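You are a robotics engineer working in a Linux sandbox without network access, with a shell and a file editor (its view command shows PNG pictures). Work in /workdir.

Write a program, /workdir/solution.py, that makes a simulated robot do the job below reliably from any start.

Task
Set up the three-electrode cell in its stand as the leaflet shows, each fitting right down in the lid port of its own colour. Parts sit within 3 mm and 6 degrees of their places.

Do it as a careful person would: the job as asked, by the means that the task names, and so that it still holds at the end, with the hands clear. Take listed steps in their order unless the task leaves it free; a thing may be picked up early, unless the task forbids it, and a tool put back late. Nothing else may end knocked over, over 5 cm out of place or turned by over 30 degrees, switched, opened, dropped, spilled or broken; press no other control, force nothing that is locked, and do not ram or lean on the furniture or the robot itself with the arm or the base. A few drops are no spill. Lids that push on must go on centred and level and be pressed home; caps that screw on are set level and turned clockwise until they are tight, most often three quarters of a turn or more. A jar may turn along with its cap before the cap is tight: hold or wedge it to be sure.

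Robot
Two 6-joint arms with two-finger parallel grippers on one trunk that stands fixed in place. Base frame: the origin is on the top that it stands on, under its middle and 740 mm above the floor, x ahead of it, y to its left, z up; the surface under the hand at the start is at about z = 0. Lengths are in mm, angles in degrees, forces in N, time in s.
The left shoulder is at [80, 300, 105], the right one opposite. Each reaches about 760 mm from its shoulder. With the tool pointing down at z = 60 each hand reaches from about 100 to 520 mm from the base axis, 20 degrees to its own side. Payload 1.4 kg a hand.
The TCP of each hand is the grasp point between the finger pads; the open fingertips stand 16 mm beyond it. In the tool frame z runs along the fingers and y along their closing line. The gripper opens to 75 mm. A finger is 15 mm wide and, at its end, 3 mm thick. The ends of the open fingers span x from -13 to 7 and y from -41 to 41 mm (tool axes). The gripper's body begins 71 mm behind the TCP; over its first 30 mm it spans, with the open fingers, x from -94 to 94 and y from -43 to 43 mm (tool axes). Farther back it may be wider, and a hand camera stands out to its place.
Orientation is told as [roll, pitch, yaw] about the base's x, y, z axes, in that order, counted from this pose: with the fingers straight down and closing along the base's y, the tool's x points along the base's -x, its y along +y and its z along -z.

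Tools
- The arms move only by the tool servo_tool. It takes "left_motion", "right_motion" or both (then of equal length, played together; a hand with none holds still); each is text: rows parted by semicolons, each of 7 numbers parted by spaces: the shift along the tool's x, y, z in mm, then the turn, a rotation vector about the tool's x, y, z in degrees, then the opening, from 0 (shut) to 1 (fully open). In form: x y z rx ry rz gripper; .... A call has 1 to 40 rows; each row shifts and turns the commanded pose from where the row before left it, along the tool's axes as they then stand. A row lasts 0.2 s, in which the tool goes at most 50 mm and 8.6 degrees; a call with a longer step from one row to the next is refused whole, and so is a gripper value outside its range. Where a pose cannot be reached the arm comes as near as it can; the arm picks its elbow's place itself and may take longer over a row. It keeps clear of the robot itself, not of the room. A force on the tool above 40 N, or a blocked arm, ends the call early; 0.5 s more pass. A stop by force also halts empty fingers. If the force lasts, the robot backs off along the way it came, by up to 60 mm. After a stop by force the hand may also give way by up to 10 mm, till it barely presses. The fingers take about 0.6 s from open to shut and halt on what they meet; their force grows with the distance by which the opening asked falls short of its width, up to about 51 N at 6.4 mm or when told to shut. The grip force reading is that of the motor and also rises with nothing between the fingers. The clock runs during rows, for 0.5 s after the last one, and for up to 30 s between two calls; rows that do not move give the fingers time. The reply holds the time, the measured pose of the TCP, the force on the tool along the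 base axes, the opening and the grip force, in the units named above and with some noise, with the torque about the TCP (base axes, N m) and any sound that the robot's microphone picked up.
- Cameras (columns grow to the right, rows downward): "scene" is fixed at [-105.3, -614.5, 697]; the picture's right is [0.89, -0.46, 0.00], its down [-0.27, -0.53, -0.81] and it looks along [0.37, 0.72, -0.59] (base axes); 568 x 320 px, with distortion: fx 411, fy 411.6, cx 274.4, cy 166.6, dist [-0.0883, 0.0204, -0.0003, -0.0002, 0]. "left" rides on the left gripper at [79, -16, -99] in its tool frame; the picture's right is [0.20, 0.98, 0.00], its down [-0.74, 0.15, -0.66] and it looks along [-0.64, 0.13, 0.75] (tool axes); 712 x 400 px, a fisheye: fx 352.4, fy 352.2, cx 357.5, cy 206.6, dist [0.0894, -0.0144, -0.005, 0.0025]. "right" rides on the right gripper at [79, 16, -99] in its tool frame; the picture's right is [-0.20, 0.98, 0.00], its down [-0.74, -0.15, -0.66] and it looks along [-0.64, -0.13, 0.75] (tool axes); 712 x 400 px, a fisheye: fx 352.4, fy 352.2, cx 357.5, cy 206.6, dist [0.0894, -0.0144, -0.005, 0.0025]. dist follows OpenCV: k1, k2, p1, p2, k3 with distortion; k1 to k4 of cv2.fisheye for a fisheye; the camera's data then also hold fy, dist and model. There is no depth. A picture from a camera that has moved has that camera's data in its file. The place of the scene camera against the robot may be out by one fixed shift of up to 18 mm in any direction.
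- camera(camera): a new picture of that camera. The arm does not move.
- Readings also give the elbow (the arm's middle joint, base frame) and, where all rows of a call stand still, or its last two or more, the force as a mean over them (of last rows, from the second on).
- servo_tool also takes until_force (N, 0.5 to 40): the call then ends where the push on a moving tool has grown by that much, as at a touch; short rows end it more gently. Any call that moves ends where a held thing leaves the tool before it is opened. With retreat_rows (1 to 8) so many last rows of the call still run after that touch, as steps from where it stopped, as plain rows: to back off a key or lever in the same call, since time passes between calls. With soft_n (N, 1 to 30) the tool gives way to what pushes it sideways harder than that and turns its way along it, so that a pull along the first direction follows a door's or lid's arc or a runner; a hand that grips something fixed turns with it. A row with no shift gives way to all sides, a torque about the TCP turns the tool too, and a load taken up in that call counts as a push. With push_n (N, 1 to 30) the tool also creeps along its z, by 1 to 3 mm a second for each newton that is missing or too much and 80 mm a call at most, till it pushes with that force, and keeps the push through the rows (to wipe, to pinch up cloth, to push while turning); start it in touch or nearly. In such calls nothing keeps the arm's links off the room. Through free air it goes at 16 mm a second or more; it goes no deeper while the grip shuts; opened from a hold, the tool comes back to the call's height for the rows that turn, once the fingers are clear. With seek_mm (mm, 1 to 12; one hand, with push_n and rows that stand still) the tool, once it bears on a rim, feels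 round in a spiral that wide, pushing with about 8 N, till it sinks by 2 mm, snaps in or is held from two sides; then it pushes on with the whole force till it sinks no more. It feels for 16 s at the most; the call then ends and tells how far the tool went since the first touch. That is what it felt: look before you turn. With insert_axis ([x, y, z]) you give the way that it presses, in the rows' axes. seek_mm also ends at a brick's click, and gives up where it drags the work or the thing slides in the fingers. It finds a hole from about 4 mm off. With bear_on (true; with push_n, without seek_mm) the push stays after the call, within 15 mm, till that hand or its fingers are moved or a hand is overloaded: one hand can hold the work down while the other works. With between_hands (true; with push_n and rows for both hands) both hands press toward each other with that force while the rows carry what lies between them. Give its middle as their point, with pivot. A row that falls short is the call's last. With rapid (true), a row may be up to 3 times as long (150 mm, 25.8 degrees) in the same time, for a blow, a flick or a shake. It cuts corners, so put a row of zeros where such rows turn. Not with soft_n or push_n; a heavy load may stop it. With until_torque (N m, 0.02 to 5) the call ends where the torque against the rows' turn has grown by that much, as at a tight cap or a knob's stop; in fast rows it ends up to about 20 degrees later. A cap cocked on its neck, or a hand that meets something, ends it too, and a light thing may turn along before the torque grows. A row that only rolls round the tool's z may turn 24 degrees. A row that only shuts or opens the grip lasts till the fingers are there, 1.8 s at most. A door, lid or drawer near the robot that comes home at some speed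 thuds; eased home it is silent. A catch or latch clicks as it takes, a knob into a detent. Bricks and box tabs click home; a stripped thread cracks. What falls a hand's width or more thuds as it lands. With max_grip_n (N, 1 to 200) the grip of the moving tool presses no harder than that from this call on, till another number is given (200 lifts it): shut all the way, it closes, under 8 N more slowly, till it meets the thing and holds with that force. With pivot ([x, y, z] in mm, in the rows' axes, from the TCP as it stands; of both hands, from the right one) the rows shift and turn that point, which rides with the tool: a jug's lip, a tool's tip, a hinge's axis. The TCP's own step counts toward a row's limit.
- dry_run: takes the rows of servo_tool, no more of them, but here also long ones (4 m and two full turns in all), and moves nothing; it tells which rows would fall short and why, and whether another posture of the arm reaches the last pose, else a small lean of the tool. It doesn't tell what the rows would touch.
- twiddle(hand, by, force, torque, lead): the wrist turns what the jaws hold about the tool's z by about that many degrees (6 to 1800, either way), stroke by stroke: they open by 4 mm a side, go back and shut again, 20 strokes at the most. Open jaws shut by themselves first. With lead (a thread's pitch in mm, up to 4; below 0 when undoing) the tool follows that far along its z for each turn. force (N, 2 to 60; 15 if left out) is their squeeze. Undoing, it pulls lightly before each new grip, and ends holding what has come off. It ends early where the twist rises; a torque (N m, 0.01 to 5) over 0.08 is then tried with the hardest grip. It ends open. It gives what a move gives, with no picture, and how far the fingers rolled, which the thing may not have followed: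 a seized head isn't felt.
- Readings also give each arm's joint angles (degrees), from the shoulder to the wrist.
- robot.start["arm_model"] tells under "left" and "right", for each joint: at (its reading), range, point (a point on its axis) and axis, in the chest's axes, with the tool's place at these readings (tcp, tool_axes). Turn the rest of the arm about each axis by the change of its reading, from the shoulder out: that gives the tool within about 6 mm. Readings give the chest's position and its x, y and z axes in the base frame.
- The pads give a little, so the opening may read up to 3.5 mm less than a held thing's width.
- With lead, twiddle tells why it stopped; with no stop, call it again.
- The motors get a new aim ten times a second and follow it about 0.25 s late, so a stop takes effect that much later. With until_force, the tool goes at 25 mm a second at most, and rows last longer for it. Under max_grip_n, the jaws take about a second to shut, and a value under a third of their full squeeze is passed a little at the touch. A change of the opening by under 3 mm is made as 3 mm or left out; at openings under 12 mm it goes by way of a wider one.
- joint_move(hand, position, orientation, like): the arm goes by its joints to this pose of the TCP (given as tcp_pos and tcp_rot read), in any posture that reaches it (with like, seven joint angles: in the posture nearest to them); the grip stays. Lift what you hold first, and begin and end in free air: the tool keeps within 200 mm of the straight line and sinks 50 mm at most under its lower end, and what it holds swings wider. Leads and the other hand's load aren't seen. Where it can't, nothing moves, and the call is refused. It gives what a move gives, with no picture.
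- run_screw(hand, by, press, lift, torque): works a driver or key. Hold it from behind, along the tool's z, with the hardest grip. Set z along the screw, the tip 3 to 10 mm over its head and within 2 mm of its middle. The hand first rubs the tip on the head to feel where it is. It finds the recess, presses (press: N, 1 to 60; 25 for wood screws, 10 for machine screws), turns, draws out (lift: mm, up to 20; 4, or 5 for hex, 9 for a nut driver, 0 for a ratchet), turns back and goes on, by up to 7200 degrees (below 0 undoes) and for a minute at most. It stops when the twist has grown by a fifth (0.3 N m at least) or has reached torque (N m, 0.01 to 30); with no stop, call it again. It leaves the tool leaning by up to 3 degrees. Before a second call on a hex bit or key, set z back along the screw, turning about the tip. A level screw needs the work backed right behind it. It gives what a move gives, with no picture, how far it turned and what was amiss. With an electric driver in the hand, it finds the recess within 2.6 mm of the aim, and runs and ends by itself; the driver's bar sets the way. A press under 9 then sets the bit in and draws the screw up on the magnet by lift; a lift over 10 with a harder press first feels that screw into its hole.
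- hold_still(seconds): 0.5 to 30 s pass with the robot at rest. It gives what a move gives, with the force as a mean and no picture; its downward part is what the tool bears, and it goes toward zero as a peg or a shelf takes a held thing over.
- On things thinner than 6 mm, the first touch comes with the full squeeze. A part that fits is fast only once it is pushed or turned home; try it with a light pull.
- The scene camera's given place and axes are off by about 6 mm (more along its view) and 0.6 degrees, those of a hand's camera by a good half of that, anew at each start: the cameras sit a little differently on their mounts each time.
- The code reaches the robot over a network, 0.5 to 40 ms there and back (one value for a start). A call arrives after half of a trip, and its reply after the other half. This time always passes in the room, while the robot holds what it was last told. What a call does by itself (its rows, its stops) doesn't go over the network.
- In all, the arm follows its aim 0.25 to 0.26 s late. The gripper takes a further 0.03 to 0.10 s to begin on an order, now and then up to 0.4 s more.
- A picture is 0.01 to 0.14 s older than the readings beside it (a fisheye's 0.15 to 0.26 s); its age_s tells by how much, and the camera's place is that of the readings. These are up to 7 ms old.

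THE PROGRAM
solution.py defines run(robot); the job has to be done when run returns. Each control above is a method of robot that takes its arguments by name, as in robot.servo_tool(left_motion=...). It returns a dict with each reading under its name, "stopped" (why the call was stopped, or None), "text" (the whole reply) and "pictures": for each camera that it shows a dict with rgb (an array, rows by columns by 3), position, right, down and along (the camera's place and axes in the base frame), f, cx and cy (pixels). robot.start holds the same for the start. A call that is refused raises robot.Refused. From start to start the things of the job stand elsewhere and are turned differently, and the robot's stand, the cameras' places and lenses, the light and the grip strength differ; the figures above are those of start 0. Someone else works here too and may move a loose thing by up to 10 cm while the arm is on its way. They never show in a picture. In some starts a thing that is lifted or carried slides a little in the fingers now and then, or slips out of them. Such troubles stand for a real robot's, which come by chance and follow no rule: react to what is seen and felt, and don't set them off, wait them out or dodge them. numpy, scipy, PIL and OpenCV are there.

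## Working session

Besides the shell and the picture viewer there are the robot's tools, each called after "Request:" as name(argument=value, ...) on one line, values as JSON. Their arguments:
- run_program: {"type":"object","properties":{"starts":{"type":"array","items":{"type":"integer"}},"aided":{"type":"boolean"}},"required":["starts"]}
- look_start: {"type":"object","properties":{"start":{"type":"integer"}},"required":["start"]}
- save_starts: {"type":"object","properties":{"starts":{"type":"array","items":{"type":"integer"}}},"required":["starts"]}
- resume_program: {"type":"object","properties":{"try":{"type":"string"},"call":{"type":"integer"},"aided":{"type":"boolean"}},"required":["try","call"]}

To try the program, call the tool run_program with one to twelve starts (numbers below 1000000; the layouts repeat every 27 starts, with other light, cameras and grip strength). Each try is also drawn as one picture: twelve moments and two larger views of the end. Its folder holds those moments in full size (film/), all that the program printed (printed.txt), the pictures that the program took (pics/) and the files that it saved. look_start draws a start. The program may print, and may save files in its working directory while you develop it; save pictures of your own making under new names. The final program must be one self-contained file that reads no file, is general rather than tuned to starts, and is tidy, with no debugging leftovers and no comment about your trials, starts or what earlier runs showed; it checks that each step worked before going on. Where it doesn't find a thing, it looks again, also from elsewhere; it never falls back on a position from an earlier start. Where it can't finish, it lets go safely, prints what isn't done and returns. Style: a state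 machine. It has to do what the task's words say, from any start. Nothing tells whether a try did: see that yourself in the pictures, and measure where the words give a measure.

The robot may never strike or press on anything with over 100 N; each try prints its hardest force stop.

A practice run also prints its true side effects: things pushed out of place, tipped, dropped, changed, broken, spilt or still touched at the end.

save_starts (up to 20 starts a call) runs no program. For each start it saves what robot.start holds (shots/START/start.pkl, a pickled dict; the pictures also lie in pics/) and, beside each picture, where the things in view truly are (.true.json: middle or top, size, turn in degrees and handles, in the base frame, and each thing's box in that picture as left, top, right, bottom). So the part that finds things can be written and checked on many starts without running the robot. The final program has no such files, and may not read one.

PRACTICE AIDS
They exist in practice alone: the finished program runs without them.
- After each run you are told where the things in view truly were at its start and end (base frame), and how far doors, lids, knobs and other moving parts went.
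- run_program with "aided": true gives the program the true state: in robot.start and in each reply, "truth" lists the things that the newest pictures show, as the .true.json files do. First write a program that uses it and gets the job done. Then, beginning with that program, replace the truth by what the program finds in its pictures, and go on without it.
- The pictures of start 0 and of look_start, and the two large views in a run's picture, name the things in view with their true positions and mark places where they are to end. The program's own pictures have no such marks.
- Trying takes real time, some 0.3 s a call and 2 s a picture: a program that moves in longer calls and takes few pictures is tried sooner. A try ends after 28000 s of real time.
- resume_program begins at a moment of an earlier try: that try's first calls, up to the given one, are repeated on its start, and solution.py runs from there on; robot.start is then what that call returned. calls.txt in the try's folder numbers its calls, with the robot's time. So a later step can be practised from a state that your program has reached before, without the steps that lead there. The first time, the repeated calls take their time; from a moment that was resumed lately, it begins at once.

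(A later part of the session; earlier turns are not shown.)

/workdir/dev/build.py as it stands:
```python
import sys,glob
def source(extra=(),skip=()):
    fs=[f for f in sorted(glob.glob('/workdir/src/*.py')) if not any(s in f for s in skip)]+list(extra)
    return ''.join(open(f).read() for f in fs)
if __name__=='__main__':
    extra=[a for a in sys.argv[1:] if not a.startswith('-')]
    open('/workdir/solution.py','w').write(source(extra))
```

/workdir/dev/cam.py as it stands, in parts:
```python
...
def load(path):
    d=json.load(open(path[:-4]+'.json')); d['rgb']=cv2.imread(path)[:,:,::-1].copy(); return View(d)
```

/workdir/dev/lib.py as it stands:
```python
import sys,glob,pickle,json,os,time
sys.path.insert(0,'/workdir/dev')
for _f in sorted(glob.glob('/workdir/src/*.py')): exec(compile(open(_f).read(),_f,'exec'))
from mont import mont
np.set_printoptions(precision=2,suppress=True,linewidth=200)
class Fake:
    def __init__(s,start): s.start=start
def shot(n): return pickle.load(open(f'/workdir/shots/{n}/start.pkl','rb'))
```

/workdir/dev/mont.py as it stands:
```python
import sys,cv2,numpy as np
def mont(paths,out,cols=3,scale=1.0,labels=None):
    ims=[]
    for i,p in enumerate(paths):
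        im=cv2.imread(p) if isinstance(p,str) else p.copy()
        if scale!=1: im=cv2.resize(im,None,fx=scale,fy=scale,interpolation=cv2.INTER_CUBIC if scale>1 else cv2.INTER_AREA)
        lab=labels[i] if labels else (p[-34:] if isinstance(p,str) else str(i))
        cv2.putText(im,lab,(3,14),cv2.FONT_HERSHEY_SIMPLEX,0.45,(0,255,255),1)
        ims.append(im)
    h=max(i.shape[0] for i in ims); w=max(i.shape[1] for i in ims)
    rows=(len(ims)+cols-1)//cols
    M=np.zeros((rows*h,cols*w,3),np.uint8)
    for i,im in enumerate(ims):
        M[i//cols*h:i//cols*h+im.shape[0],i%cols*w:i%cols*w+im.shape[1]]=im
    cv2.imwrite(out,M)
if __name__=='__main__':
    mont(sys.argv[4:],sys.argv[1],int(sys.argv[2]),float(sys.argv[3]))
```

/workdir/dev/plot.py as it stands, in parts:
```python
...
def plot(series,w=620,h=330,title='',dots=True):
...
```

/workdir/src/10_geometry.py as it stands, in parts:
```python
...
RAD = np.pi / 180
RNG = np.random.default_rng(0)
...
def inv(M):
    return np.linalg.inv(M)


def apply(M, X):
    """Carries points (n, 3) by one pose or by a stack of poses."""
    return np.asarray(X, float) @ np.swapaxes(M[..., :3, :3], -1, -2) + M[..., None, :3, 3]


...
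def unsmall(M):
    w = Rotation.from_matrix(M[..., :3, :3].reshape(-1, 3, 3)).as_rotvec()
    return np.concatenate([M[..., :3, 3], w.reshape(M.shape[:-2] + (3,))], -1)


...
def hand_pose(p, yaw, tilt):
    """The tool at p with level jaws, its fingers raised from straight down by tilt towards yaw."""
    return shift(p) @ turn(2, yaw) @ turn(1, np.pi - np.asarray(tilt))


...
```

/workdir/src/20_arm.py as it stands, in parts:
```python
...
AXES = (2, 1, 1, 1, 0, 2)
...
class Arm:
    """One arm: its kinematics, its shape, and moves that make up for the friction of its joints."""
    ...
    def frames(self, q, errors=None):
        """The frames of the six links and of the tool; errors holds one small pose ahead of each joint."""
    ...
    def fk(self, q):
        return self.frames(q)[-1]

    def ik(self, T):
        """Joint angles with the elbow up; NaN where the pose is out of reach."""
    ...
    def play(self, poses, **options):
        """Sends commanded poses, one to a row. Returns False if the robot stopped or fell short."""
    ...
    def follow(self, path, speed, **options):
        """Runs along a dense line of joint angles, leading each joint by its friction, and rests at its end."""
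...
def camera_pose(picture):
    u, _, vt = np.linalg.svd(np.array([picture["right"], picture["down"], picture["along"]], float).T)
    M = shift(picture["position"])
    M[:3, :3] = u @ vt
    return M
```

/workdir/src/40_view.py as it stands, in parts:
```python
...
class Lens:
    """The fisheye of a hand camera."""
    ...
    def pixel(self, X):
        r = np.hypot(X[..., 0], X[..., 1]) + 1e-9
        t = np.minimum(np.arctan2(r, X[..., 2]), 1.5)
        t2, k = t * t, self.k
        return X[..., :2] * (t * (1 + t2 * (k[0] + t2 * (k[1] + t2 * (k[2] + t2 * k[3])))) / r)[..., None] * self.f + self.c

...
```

View /tmp/m1.png

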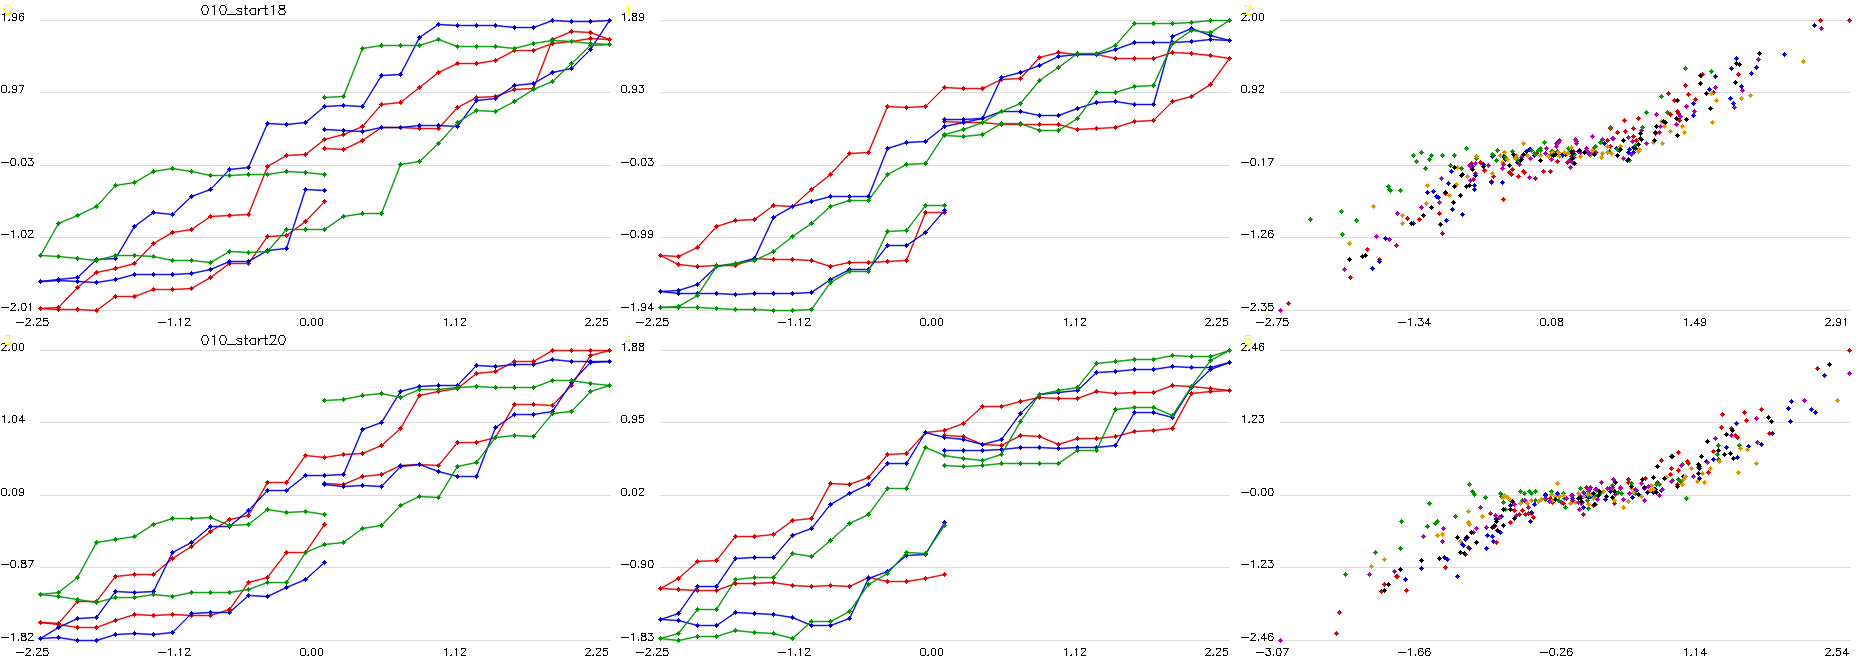

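```bash
cd /workdir; python3 - <<'E'
import sys; sys.path.insert(0,'dev')
from lib import *
q0,log=pickle.load(open('runs/010_start20/log.pkl','rb'))
a=Arm(Fake(shot(20)),'left')
D=[]
for k,e in enumerate(log):
    qj=(np.array(e[5])[[0,1,3,4,5,6]]-[0,0,0,0,90,0])*[-1,1,1,1,-1,-1]
    D.append(unsmall(inv(a.fk(qj*RAD))@a.fk(e[4]))/[1,1,1,RAD,RAD,RAD])
    if 1<k<9 or 20<k<34: print(e[0],(e[1]-q0)/RAD,qj-q0/RAD,unsmall(inv(a.fk(q0))@a.fk(e[4]))/[1,1,1,RAD,RAD,RAD])
print(np.std(D,0))
E
cat > dev/x_fric.py <<'E'

import pickle
def run(robot):
    a=Arm(robot,'left'); log=[]
    q0=a.ik(hand_pose(a.base+[300,0,215],0,35*RAD)); a.follow(np.linspace(a.q,q0,20),150)
    q0=a.ik(hand_pose(a.base+[240,-100,215],-0.3,35*RAD)); a.follow(np.linspace(a.q,q0,20),150)
    def cmd(c,n,tag):
        a.play(np.array([a.fk(c)]*n)); log.append((tag,c.copy(),n,a.reply['time'],a.q.copy(),a.reply['left_joint angles'],a.force,a.reply['left_wrist_torque']))
    for j in (0,1,3,5):
        S=np.eye(6)[j]
        for k in list(range(0,20))+list(range(20,-1,-1)):
            cmd(q0+S*k*0.12*RAD,2,j)
    pickle.dump((q0,log),open('log.pkl','wb'))
E
python3 dev/build.py dev/x_fric.py
```

```text
wait [0. 0. 0. 0. 0. 0.] [-0.48 -0.54  1.18 -0.74 -0.57 -0.53] [ 2.88 -0.83  2.38 -0.31 -0.1  -0.15]
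wait [0. 0. 0. 0. 0. 0.] [-0.48 -0.54  1.18 -0.74 -0.57 -0.53] [ 2.71 -0.71  2.25 -0.31 -0.1  -0.15]
wait [0. 0. 0. 0. 0. 0.] [-0.38 -0.44  1.18 -0.74 -0.57 -0.53] [ 2.63 -0.49  2.19 -0.21 -0.1  -0.15]
wait [0. 0. 0. 0. 0. 0.] [-0.38 -0.44  1.08 -0.74 -0.57 -0.53] [ 2.38 -0.46  2.   -0.27 -0.2  -0.24]
wait [0. 0. 0. 0. 0. 0.] [-0.38 -0.44  0.98 -0.74 -0.47 -0.53] [ 1.92 -0.56  1.95 -0.27 -0.2  -0.24]
wait [0. 0. 0. 0. 0. 0.] [-0.28 -0.44  0.88 -0.64 -0.47 -0.53] [ 1.09 -0.13  1.44 -0.32 -0.3  -0.32]
wait [0. 0. 0. 0. 0. 0.] [-0.18 -0.44  0.68 -0.64 -0.47 -0.43] [ 0.28  0.09  0.9  -0.32 -0.4  -0.32]
ramp [ 0.45  0.45 -0.45  0.45  0.45  0.45] [ 0.42  0.26 -0.12  0.66  0.63  0.47] [2.38 0.45 0.05 0.32 0.8  0.17]
ramp [ 0.6  0.6 -0.6  0.6  0.6  0.6] [ 0.52  0.36 -0.22  0.76  0.63  0.47] [2.07 0.82 0.5  0.26 1.   0.09]
ramp [ 0.75  0.75 -0.75  0.75  0.75  0.75] [ 0.52  0.36 -0.22  0.76  0.63  0.47] [1.99 0.85 0.56 0.26 1.   0.09]
ramp [ 0.9  0.9 -0.9  0.9  0.9  0.9] [ 0.52  0.36 -0.22  0.76  0.63  0.47] [1.99 0.85 0.56 0.26 0.9  0.09]
ramp [ 1.05  1.05 -1.05  1.05  1.05  1.05] [ 0.82  0.36 -0.22  0.76  0.73  0.67] [2.08 2.34 0.25 0.11 0.9  0.01]
ramp [ 1.2  1.2 -1.2  1.2  1.2  1.2] [ 0.82  0.36 -0.22  0.76  0.73  0.67] [2.08 2.34 0.25 0.11 0.9  0.01]
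ramp [ 1.35  1.35 -1.35  1.35  1.35  1.35] [ 0.82  0.96 -0.32  0.86  0.73  1.07] [2.33 2.85 2.89 0.04 1.5  0.51]
ramp [ 1.5  1.5 -1.5  1.5  1.5  1.5] [ 1.32  1.16 -0.42  0.86  1.03  1.17] [1.85 3.54 3.1  0.22 1.6  0.17]
ramp [ 1.65  1.65 -1.65  1.65  1.65  1.65] [ 1.32  1.16 -0.52  0.86  1.03  1.17] [1.79 3.54 3.02 0.22 1.6  0.17]
ramp [ 1.8  1.8 -1.8  1.8  1.8  1.8] [ 1.32  1.16 -0.52  0.86  1.03  1.17] [1.65 3.57 2.99 0.16 1.6  0.09]
ramp [ 1.95  1.95 -1.95  1.95  1.95  1.95] [ 1.62  1.56 -1.02  1.36  1.43  1.47] [1.4  3.91 2.81 0.37 2.   0.25]
ramp [ 2.1  2.1 -2.1  2.1  2.1  2.1] [ 1.82  1.76 -1.12  1.36  1.63  1.67] [0.62 5.25 3.35 0.37 2.1  0.25]
ramp [ 2.25  2.25 -2.25  2.25  2.25  2.25] [ 1.92  1.76 -1.12  1.36  1.63  1.77] [0.51 5.38 3.3  0.43 2.1  0.34]
[0.22 0.2  0.2  0.05 0.05 0.04]
```

Request:
run_program(starts=[20], aided=true)

```text
start 20: the program ran to its end; ended at 155 s after 166 calls; force stops 0; side effects: none; picture: runs/011_start20/film.png
truly, at the start (base frame, mm): cell stand middle [256.0, 186.0, 18.0], turned -44.0 degrees; glass cell middle [346.0, 370.0, 35.0], turned -42.0 degrees; cell lid middle [201.0, 390.0, 10.0], turned 143.0 degrees; port stopper middle [276.0, -178.0, 77.0], turned -54.0 degrees; gas tube middle [323.0, -243.0, 66.0], turned -54.0 degrees; counter electrode middle [230.0, -113.0, 73.0], turned -54.0 degrees; reference electrode middle [300.0, -211.0, 80.0], turned -54.0 degrees; working electrode middle [253.0, -146.0, 87.0], turned -54.0 degrees; leaflet middle [565.0, 210.0, 133.0], turned -94.0 degrees; electrode holder middle [276.0, -178.0, 39.0], turned -54.0 degrees; cap middle [660.0, -360.0, 129.0], turned -80.0 degrees; lab bottle middle [660.0, -360.0, 68.0], turned -80.0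 degrees; conical flask middle [660.0, -480.0, 73.0], turned -90.0 degrees; box of nitrile gloves middle [660.0, 600.0, 33.0], turned -86.0 degrees
truly, at the end (base frame, mm): cell stand middle [256.0, 186.0, 18.0], turned -44.0 degrees; glass cell middle [346.0, 370.0, 35.0], turned -42.0 degrees; cell lid middle [201.0, 390.0, 10.0], turned 143.0 degrees; port stopper middle [276.0, -178.0, 77.0], turned -54.0 degrees; gas tube middle [323.0, -243.0, 66.0], turned -54.0 degrees; counter electrode middle [230.0, -113.0, 73.0], turned -54.0 degrees; reference electrode middle [300.0, -211.0, 80.0], turned -54.0 degrees; working electrode middle [253.0, -146.0, 87.0], turned -54.0 degrees; electrode holder middle [276.0, -178.0, 39.0], turned -54.0 degrees; cap middle [660.0, -360.0, 129.0], turned -80.0 degrees; lab bottle middle [660.0, -360.0, 68.0], turned -80.0 degrees; leaflet middle [565.0, 210.0, 133.0], turned -94.0 degrees; conical flask middle [660.0, -480.0, 73.0], turned -90.0 degrees
```

```bash
cd /workdir; python3 - <<'E'
import sys; sys.path.insert(0,'dev')
from lib import *; from plot import plot
q0,log=pickle.load(open('runs/011_start20/log.pkl','rb'))
a=Arm(Fake(shot(20)),'left'); ims=[]
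for j in (0,1,3,5):
    L=[e for e in log if e[0]==j]; c=(np.array([e[1] for e in L])-q0)/RAD; q=(np.array([e[4] for e in L])-q0)/RAD
    tau=[]
    for e in L:
        F=a.frames(e[4]); p=F[-1][:3,3]
        tau.append([F[i][:3,AXES[i]]@(np.cross(p-F[i][:3,3],e[6])/1000+np.array(e[7])) for i in range(6)])
    tau=np.array(tau); k=np.arange(len(L))
    ims.append(plot([(k,c[:,j]),(k,q[:,j]),(k,-tau[:,j]/(80 if j<3 else 10)/RAD)],460,300,'joint %d: cmd, q, tau/kp'%j))
    ims.append(plot([(k,q[:,i]-q[0,i]) for i in range(6) if i!=j],460,300,'others'))
mont(ims,'/tmp/m1.png',4)
E
```

```text
(no output)
```

View /tmp/m1.png

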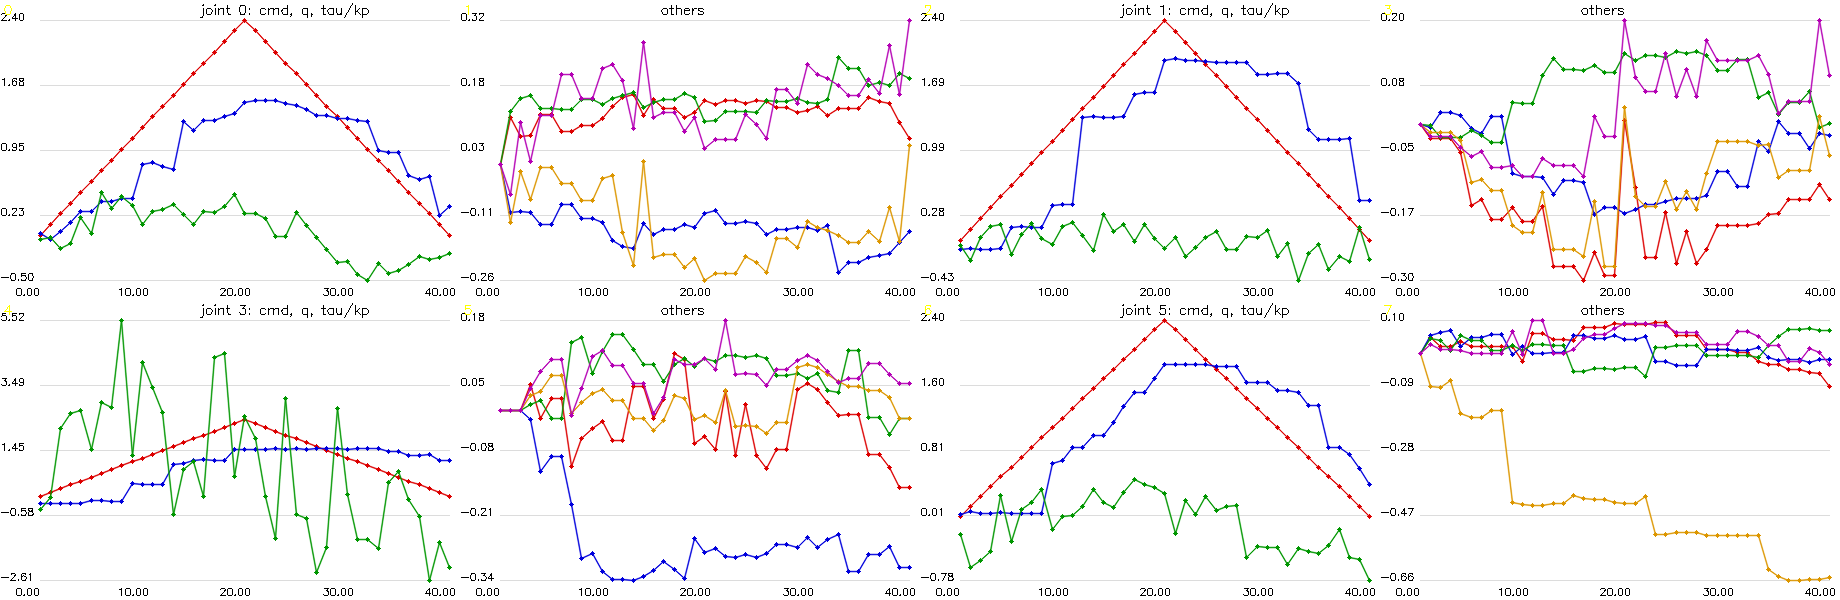

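```bash
cd /workdir; cat > dev/x_fric.py <<'E'

import pickle
def run(robot):
    a=Arm(robot,'left'); log=[]
    q0=a.ik(hand_pose(a.base+[300,0,215],0,35*RAD)); a.follow(np.linspace(a.q,q0,20),150)
    q0=a.ik(hand_pose(a.base+[240,-100,215],-0.3,35*RAD)); a.follow(np.linspace(a.q,q0,20),150)
    def cmd(cs,tag):
        a.play(a.fk(np.array(cs))); log.append((tag,cs[-1].copy(),len(cs),a.reply['time'],a.q.copy(),a.reply['left_joint angles'],a.force,a.reply['left_wrist_torque']))
    S=np.array([1,1,0,0,0,0.]); W=np.eye(6)[5]*3*RAD
    for k in list(range(0,20))+list(range(20,-1,-1)):
        cmd([q0+S*k*0.12*RAD+W*(-1)**k]*2,'wiggle')
    S=np.array([1,1,1,-1,1,1.])
    for n in (1,3,6,12):
        for k in range(12):
            g=q0+RNG.normal(0,0.2,6)*RAD; b=g-S*3*RAD
            cmd([b]*3+list(np.linspace(b,g,n+1)[1:])+[g]*3,n)
    for k in range(12):
        g=q0+RNG.normal(0,0.2,6)*RAD; b=g-S*3*RAD
        cmd([b]*3+[g-(g-b)*0.6**i for i in range(1,9)]+[g]*2,'exp')
    for k in range(12):
        g=q0+RNG.normal(0,0.2,6)*RAD; b=g-S*3*RAD
        cmd([b]*3+[g]*4+[g-S*0.6*RAD],'back')
    pickle.dump((q0,log),open('log.pkl','wb'))
E
python3 dev/build.py dev/x_fric.py
```

```text
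(no output)
```

Request:
run_program(starts=[20], aided=true)

```text
start 20: the program ran to its end; ended at 241 s after 115 calls; force stops 0; side effects: none; picture: runs/012_start20/film.png
truly, at the start (base frame, mm): cell stand middle [256.0, 186.0, 18.0], turned -44.0 degrees; glass cell middle [346.0, 370.0, 35.0], turned -42.0 degrees; cell lid middle [201.0, 390.0, 10.0], turned 143.0 degrees; port stopper middle [276.0, -178.0, 77.0], turned -54.0 degrees; gas tube middle [323.0, -243.0, 66.0], turned -54.0 degrees; counter electrode middle [230.0, -113.0, 73.0], turned -54.0 degrees; reference electrode middle [300.0, -211.0, 80.0], turned -54.0 degrees; working electrode middle [253.0, -146.0, 87.0], turned -54.0 degrees; leaflet middle [565.0, 210.0, 133.0], turned -94.0 degrees; electrode holder middle [276.0, -178.0, 39.0], turned -54.0 degrees; cap middle [660.0, -360.0, 129.0], turned -80.0 degrees; lab bottle middle [660.0, -360.0, 68.0], turned -80.0 degrees; conical flask middle [660.0, -480.0, 73.0], turned -90.0 degrees; box of nitrile gloves middle [660.0, 600.0, 33.0], turned -86.0 degrees
truly, at the end (base frame, mm): cell stand middle [256.0, 186.0, 18.0], turned -44.0 degrees; glass cell middle [346.0, 370.0, 35.0], turned -42.0 degrees; cell lid middle [201.0, 390.0, 10.0], turned 143.0 degrees; port stopper middle [276.0, -178.0, 77.0], turned -54.0 degrees; gas tube middle [323.0, -243.0, 66.0], turned -54.0 degrees; counter electrode middle [230.0, -113.0, 73.0], turned -54.0 degrees; reference electrode middle [300.0, -211.0, 80.0], turned -54.0 degrees; working electrode middle [253.0, -146.0, 87.0], turned -54.0 degrees; electrode holder middle [276.0, -178.0, 39.0], turned -54.0 degrees; cap middle [660.0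, -360.0, 129.0], turned -80.0 degrees; lab bottle middle [660.0, -360.0, 68.0], turned -80.0 degrees; leaflet middle [565.0, 210.0, 133.0], turned -94.0 degrees; conical flask middle [660.0, -480.0, 73.0], turned -90.0 degrees
```

```bash
cd /workdir; python3 - <<'E'
import sys; sys.path.insert(0,'dev')
from lib import *; from plot import plot
q0,log=pickle.load(open('runs/012_start20/log.pkl','rb'))
a=Arm(Fake(shot(20)),'left'); ims=[]
L=[e for e in log if e[0]=='wiggle']; c=(np.array([e[1] for e in L])-q0)/RAD; q=(np.array([e[4] for e in L])-q0)/RAD
print(q[:,0]); print(q[:,1])
tip=apply(inv(a.fk(q0)),[a.fk(q0)[:3,3]-[0,0,110]])
for tag in (1,3,6,12,'exp','back'):
    L=[e for e in log if e[0]==tag]; c=np.array([e[1] for e in L]); q=np.array([e[4] for e in L]); d=(c-q)
    qj=np.array([(np.array(e[5])[[0,1,3,4,5,6]]-[0,0,0,0,90,0])*[-1,1,1,1,-1,-1] for e in L])
    print(tag,d.mean(0)/RAD,(c/RAD-qj).std(0),'tcp',(a.fk(c)-a.fk(q))[:,:3,3].std(0),'tip',(apply(a.fk(c),tip)-apply(a.fk(q),tip))[:,0].std(0))
E
```

```text
[-0.06  0.    0.15  0.14  0.2   0.19  0.38  0.37  0.52  0.61  0.78  0.84  0.98  0.96  1.11  1.16  1.24  1.44  1.55  1.99  1.96  1.97  1.98  2.05  1.98  1.76  1.73  1.79  1.81  1.48  1.51  1.15  1.19
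  1.11  0.9   0.78  0.78  0.69  0.74  0.65  0.29]
[-0.09 -0.07 -0.08 -0.09  0.04 -0.01  0.42  0.42  0.64  0.78  0.94  0.96  1.19  1.29  1.46  1.6   1.88  1.81  1.92  1.94  2.12  2.17  2.12  2.1   2.06  2.13  2.05  2.09  1.97  1.86  1.83  1.65  1.34
  1.36  1.33  1.22  0.95  0.82  0.49  0.51  0.45]
1 [ 0.3   0.12  0.74 -0.95  0.51  0.42] [0.06 0.15 0.21 0.13 0.09 0.08] tcp [0.5  0.3  0.55] tip [0.57 0.39 0.55]
3 [ 0.41  0.39  0.75 -0.82  0.5   0.48] [0.09 0.17 0.13 0.09 0.14 0.11] tcp [0.29 0.32 0.63] tip [0.27 0.47 0.63]
6 [ 0.42  0.45  0.65 -0.8   0.55  0.49] [0.14 0.09 0.11 0.11 0.15 0.12] tcp [0.27 0.36 0.56] tip [0.51 0.44 0.57]
12 [ 0.27  0.4   0.62 -0.64  0.43  0.53] [0.2  0.16 0.1  0.12 0.2  0.2 ] tcp [0.57 0.34 0.52] tip [0.45 0.34 0.52]
exp [-0.06  0.36  0.5  -0.42  0.17  0.23] [0.17 0.11 0.18 0.15 0.2  0.17] tcp [0.34 0.48 0.63] tip [0.43 0.47 0.64]
back [-0.79 -0.38 -0.36  0.14 -0.49 -0.48] [0.15 0.12 0.15 0.14 0.14 0.14] tcp [0.62 0.44 0.39] tip [0.74 0.39 0.39]
```

```bash
cd /workdir; python3 - <<'E'
import sys; sys.path.insert(0,'dev')
from lib import *
ims=[];labs=[]
for run in ('009_start20','009_start13'):
    start,log,T=pickle.load(open(f'runs/{run}/log.pkl','rb'))
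    for k,e in enumerate(log):
        if e['tag']=='electrode holder' and (run[-2:]=='20' or e['side']=='right'): ims.append(e['pic']['rgb'][::-1,::-1,::-1].copy()); labs.append(f'{run} {k}')
print(len(ims)); mont(ims[:20],'/tmp/m1.png',5,0.55,labs)
E
```

```text
26
```

View /tmp/m1.png

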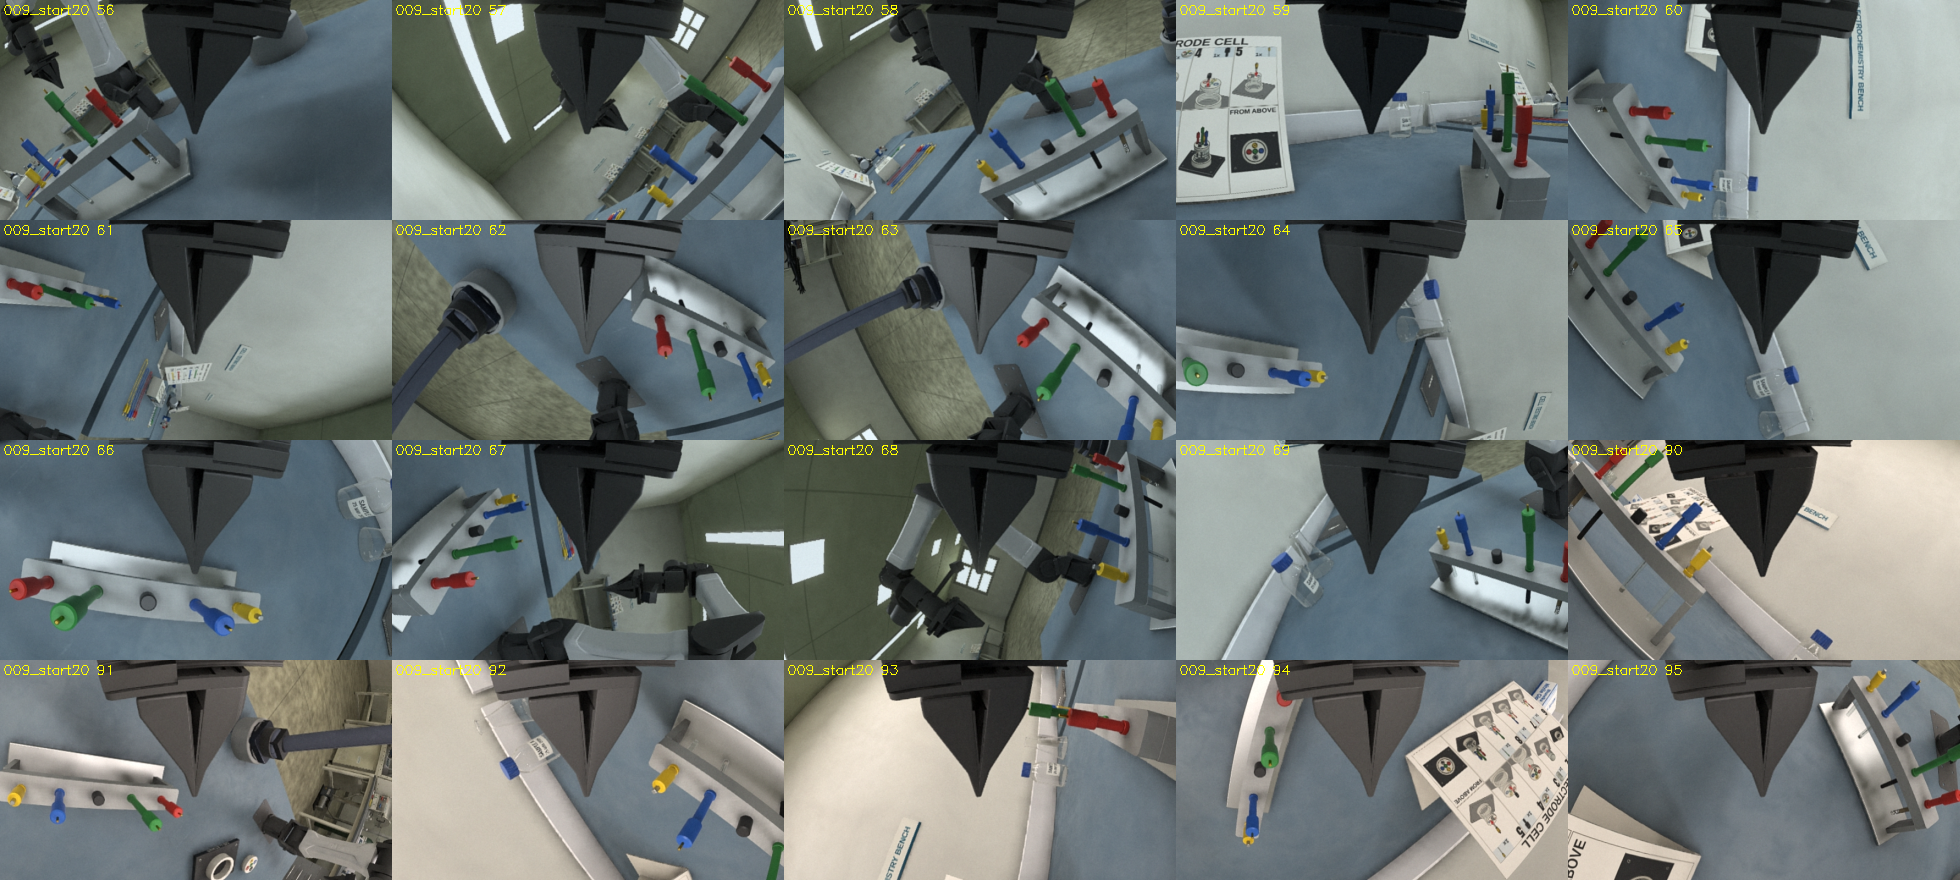

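```bash
cd /workdir; python3 - <<'E'
import sys; sys.path.insert(0,'dev')
from lib import *
start,log,T=pickle.load(open(f'runs/009_start20/log.pkl','rb'))
def crop(k,x,y,w,h,ang=0,s=3.2):
    im=log[k]['pic']['rgb'][::-1,::-1,::-1].copy(); M=cv2.getRotationMatrix2D((x,y),ang,s); M[:,2]+=[w/2-x,h/2-y]
    return cv2.warpAffine(im,M,(w,h),flags=cv2.INTER_CUBIC)
mont([crop(58,520,260,1000,800,-20),crop(90,130,170,1000,800,35)],'/tmp/m1.png',2)
ims=[]
for k,e in enumerate(log):
    if e['tag'] in('cell lid','glass cell'):
        L=Lens(e['pic']); t=T[e['tag']]; u=np.array([711,399])-L.pixel(apply(inv(camera_pose(e['pic'])),[t['centre']]))[0]
        ims.append(crop(k,*u,330,330,0,1.3))
mont(ims[2:],'/tmp/m2.png',6)
E
```

```text
(no output)
```

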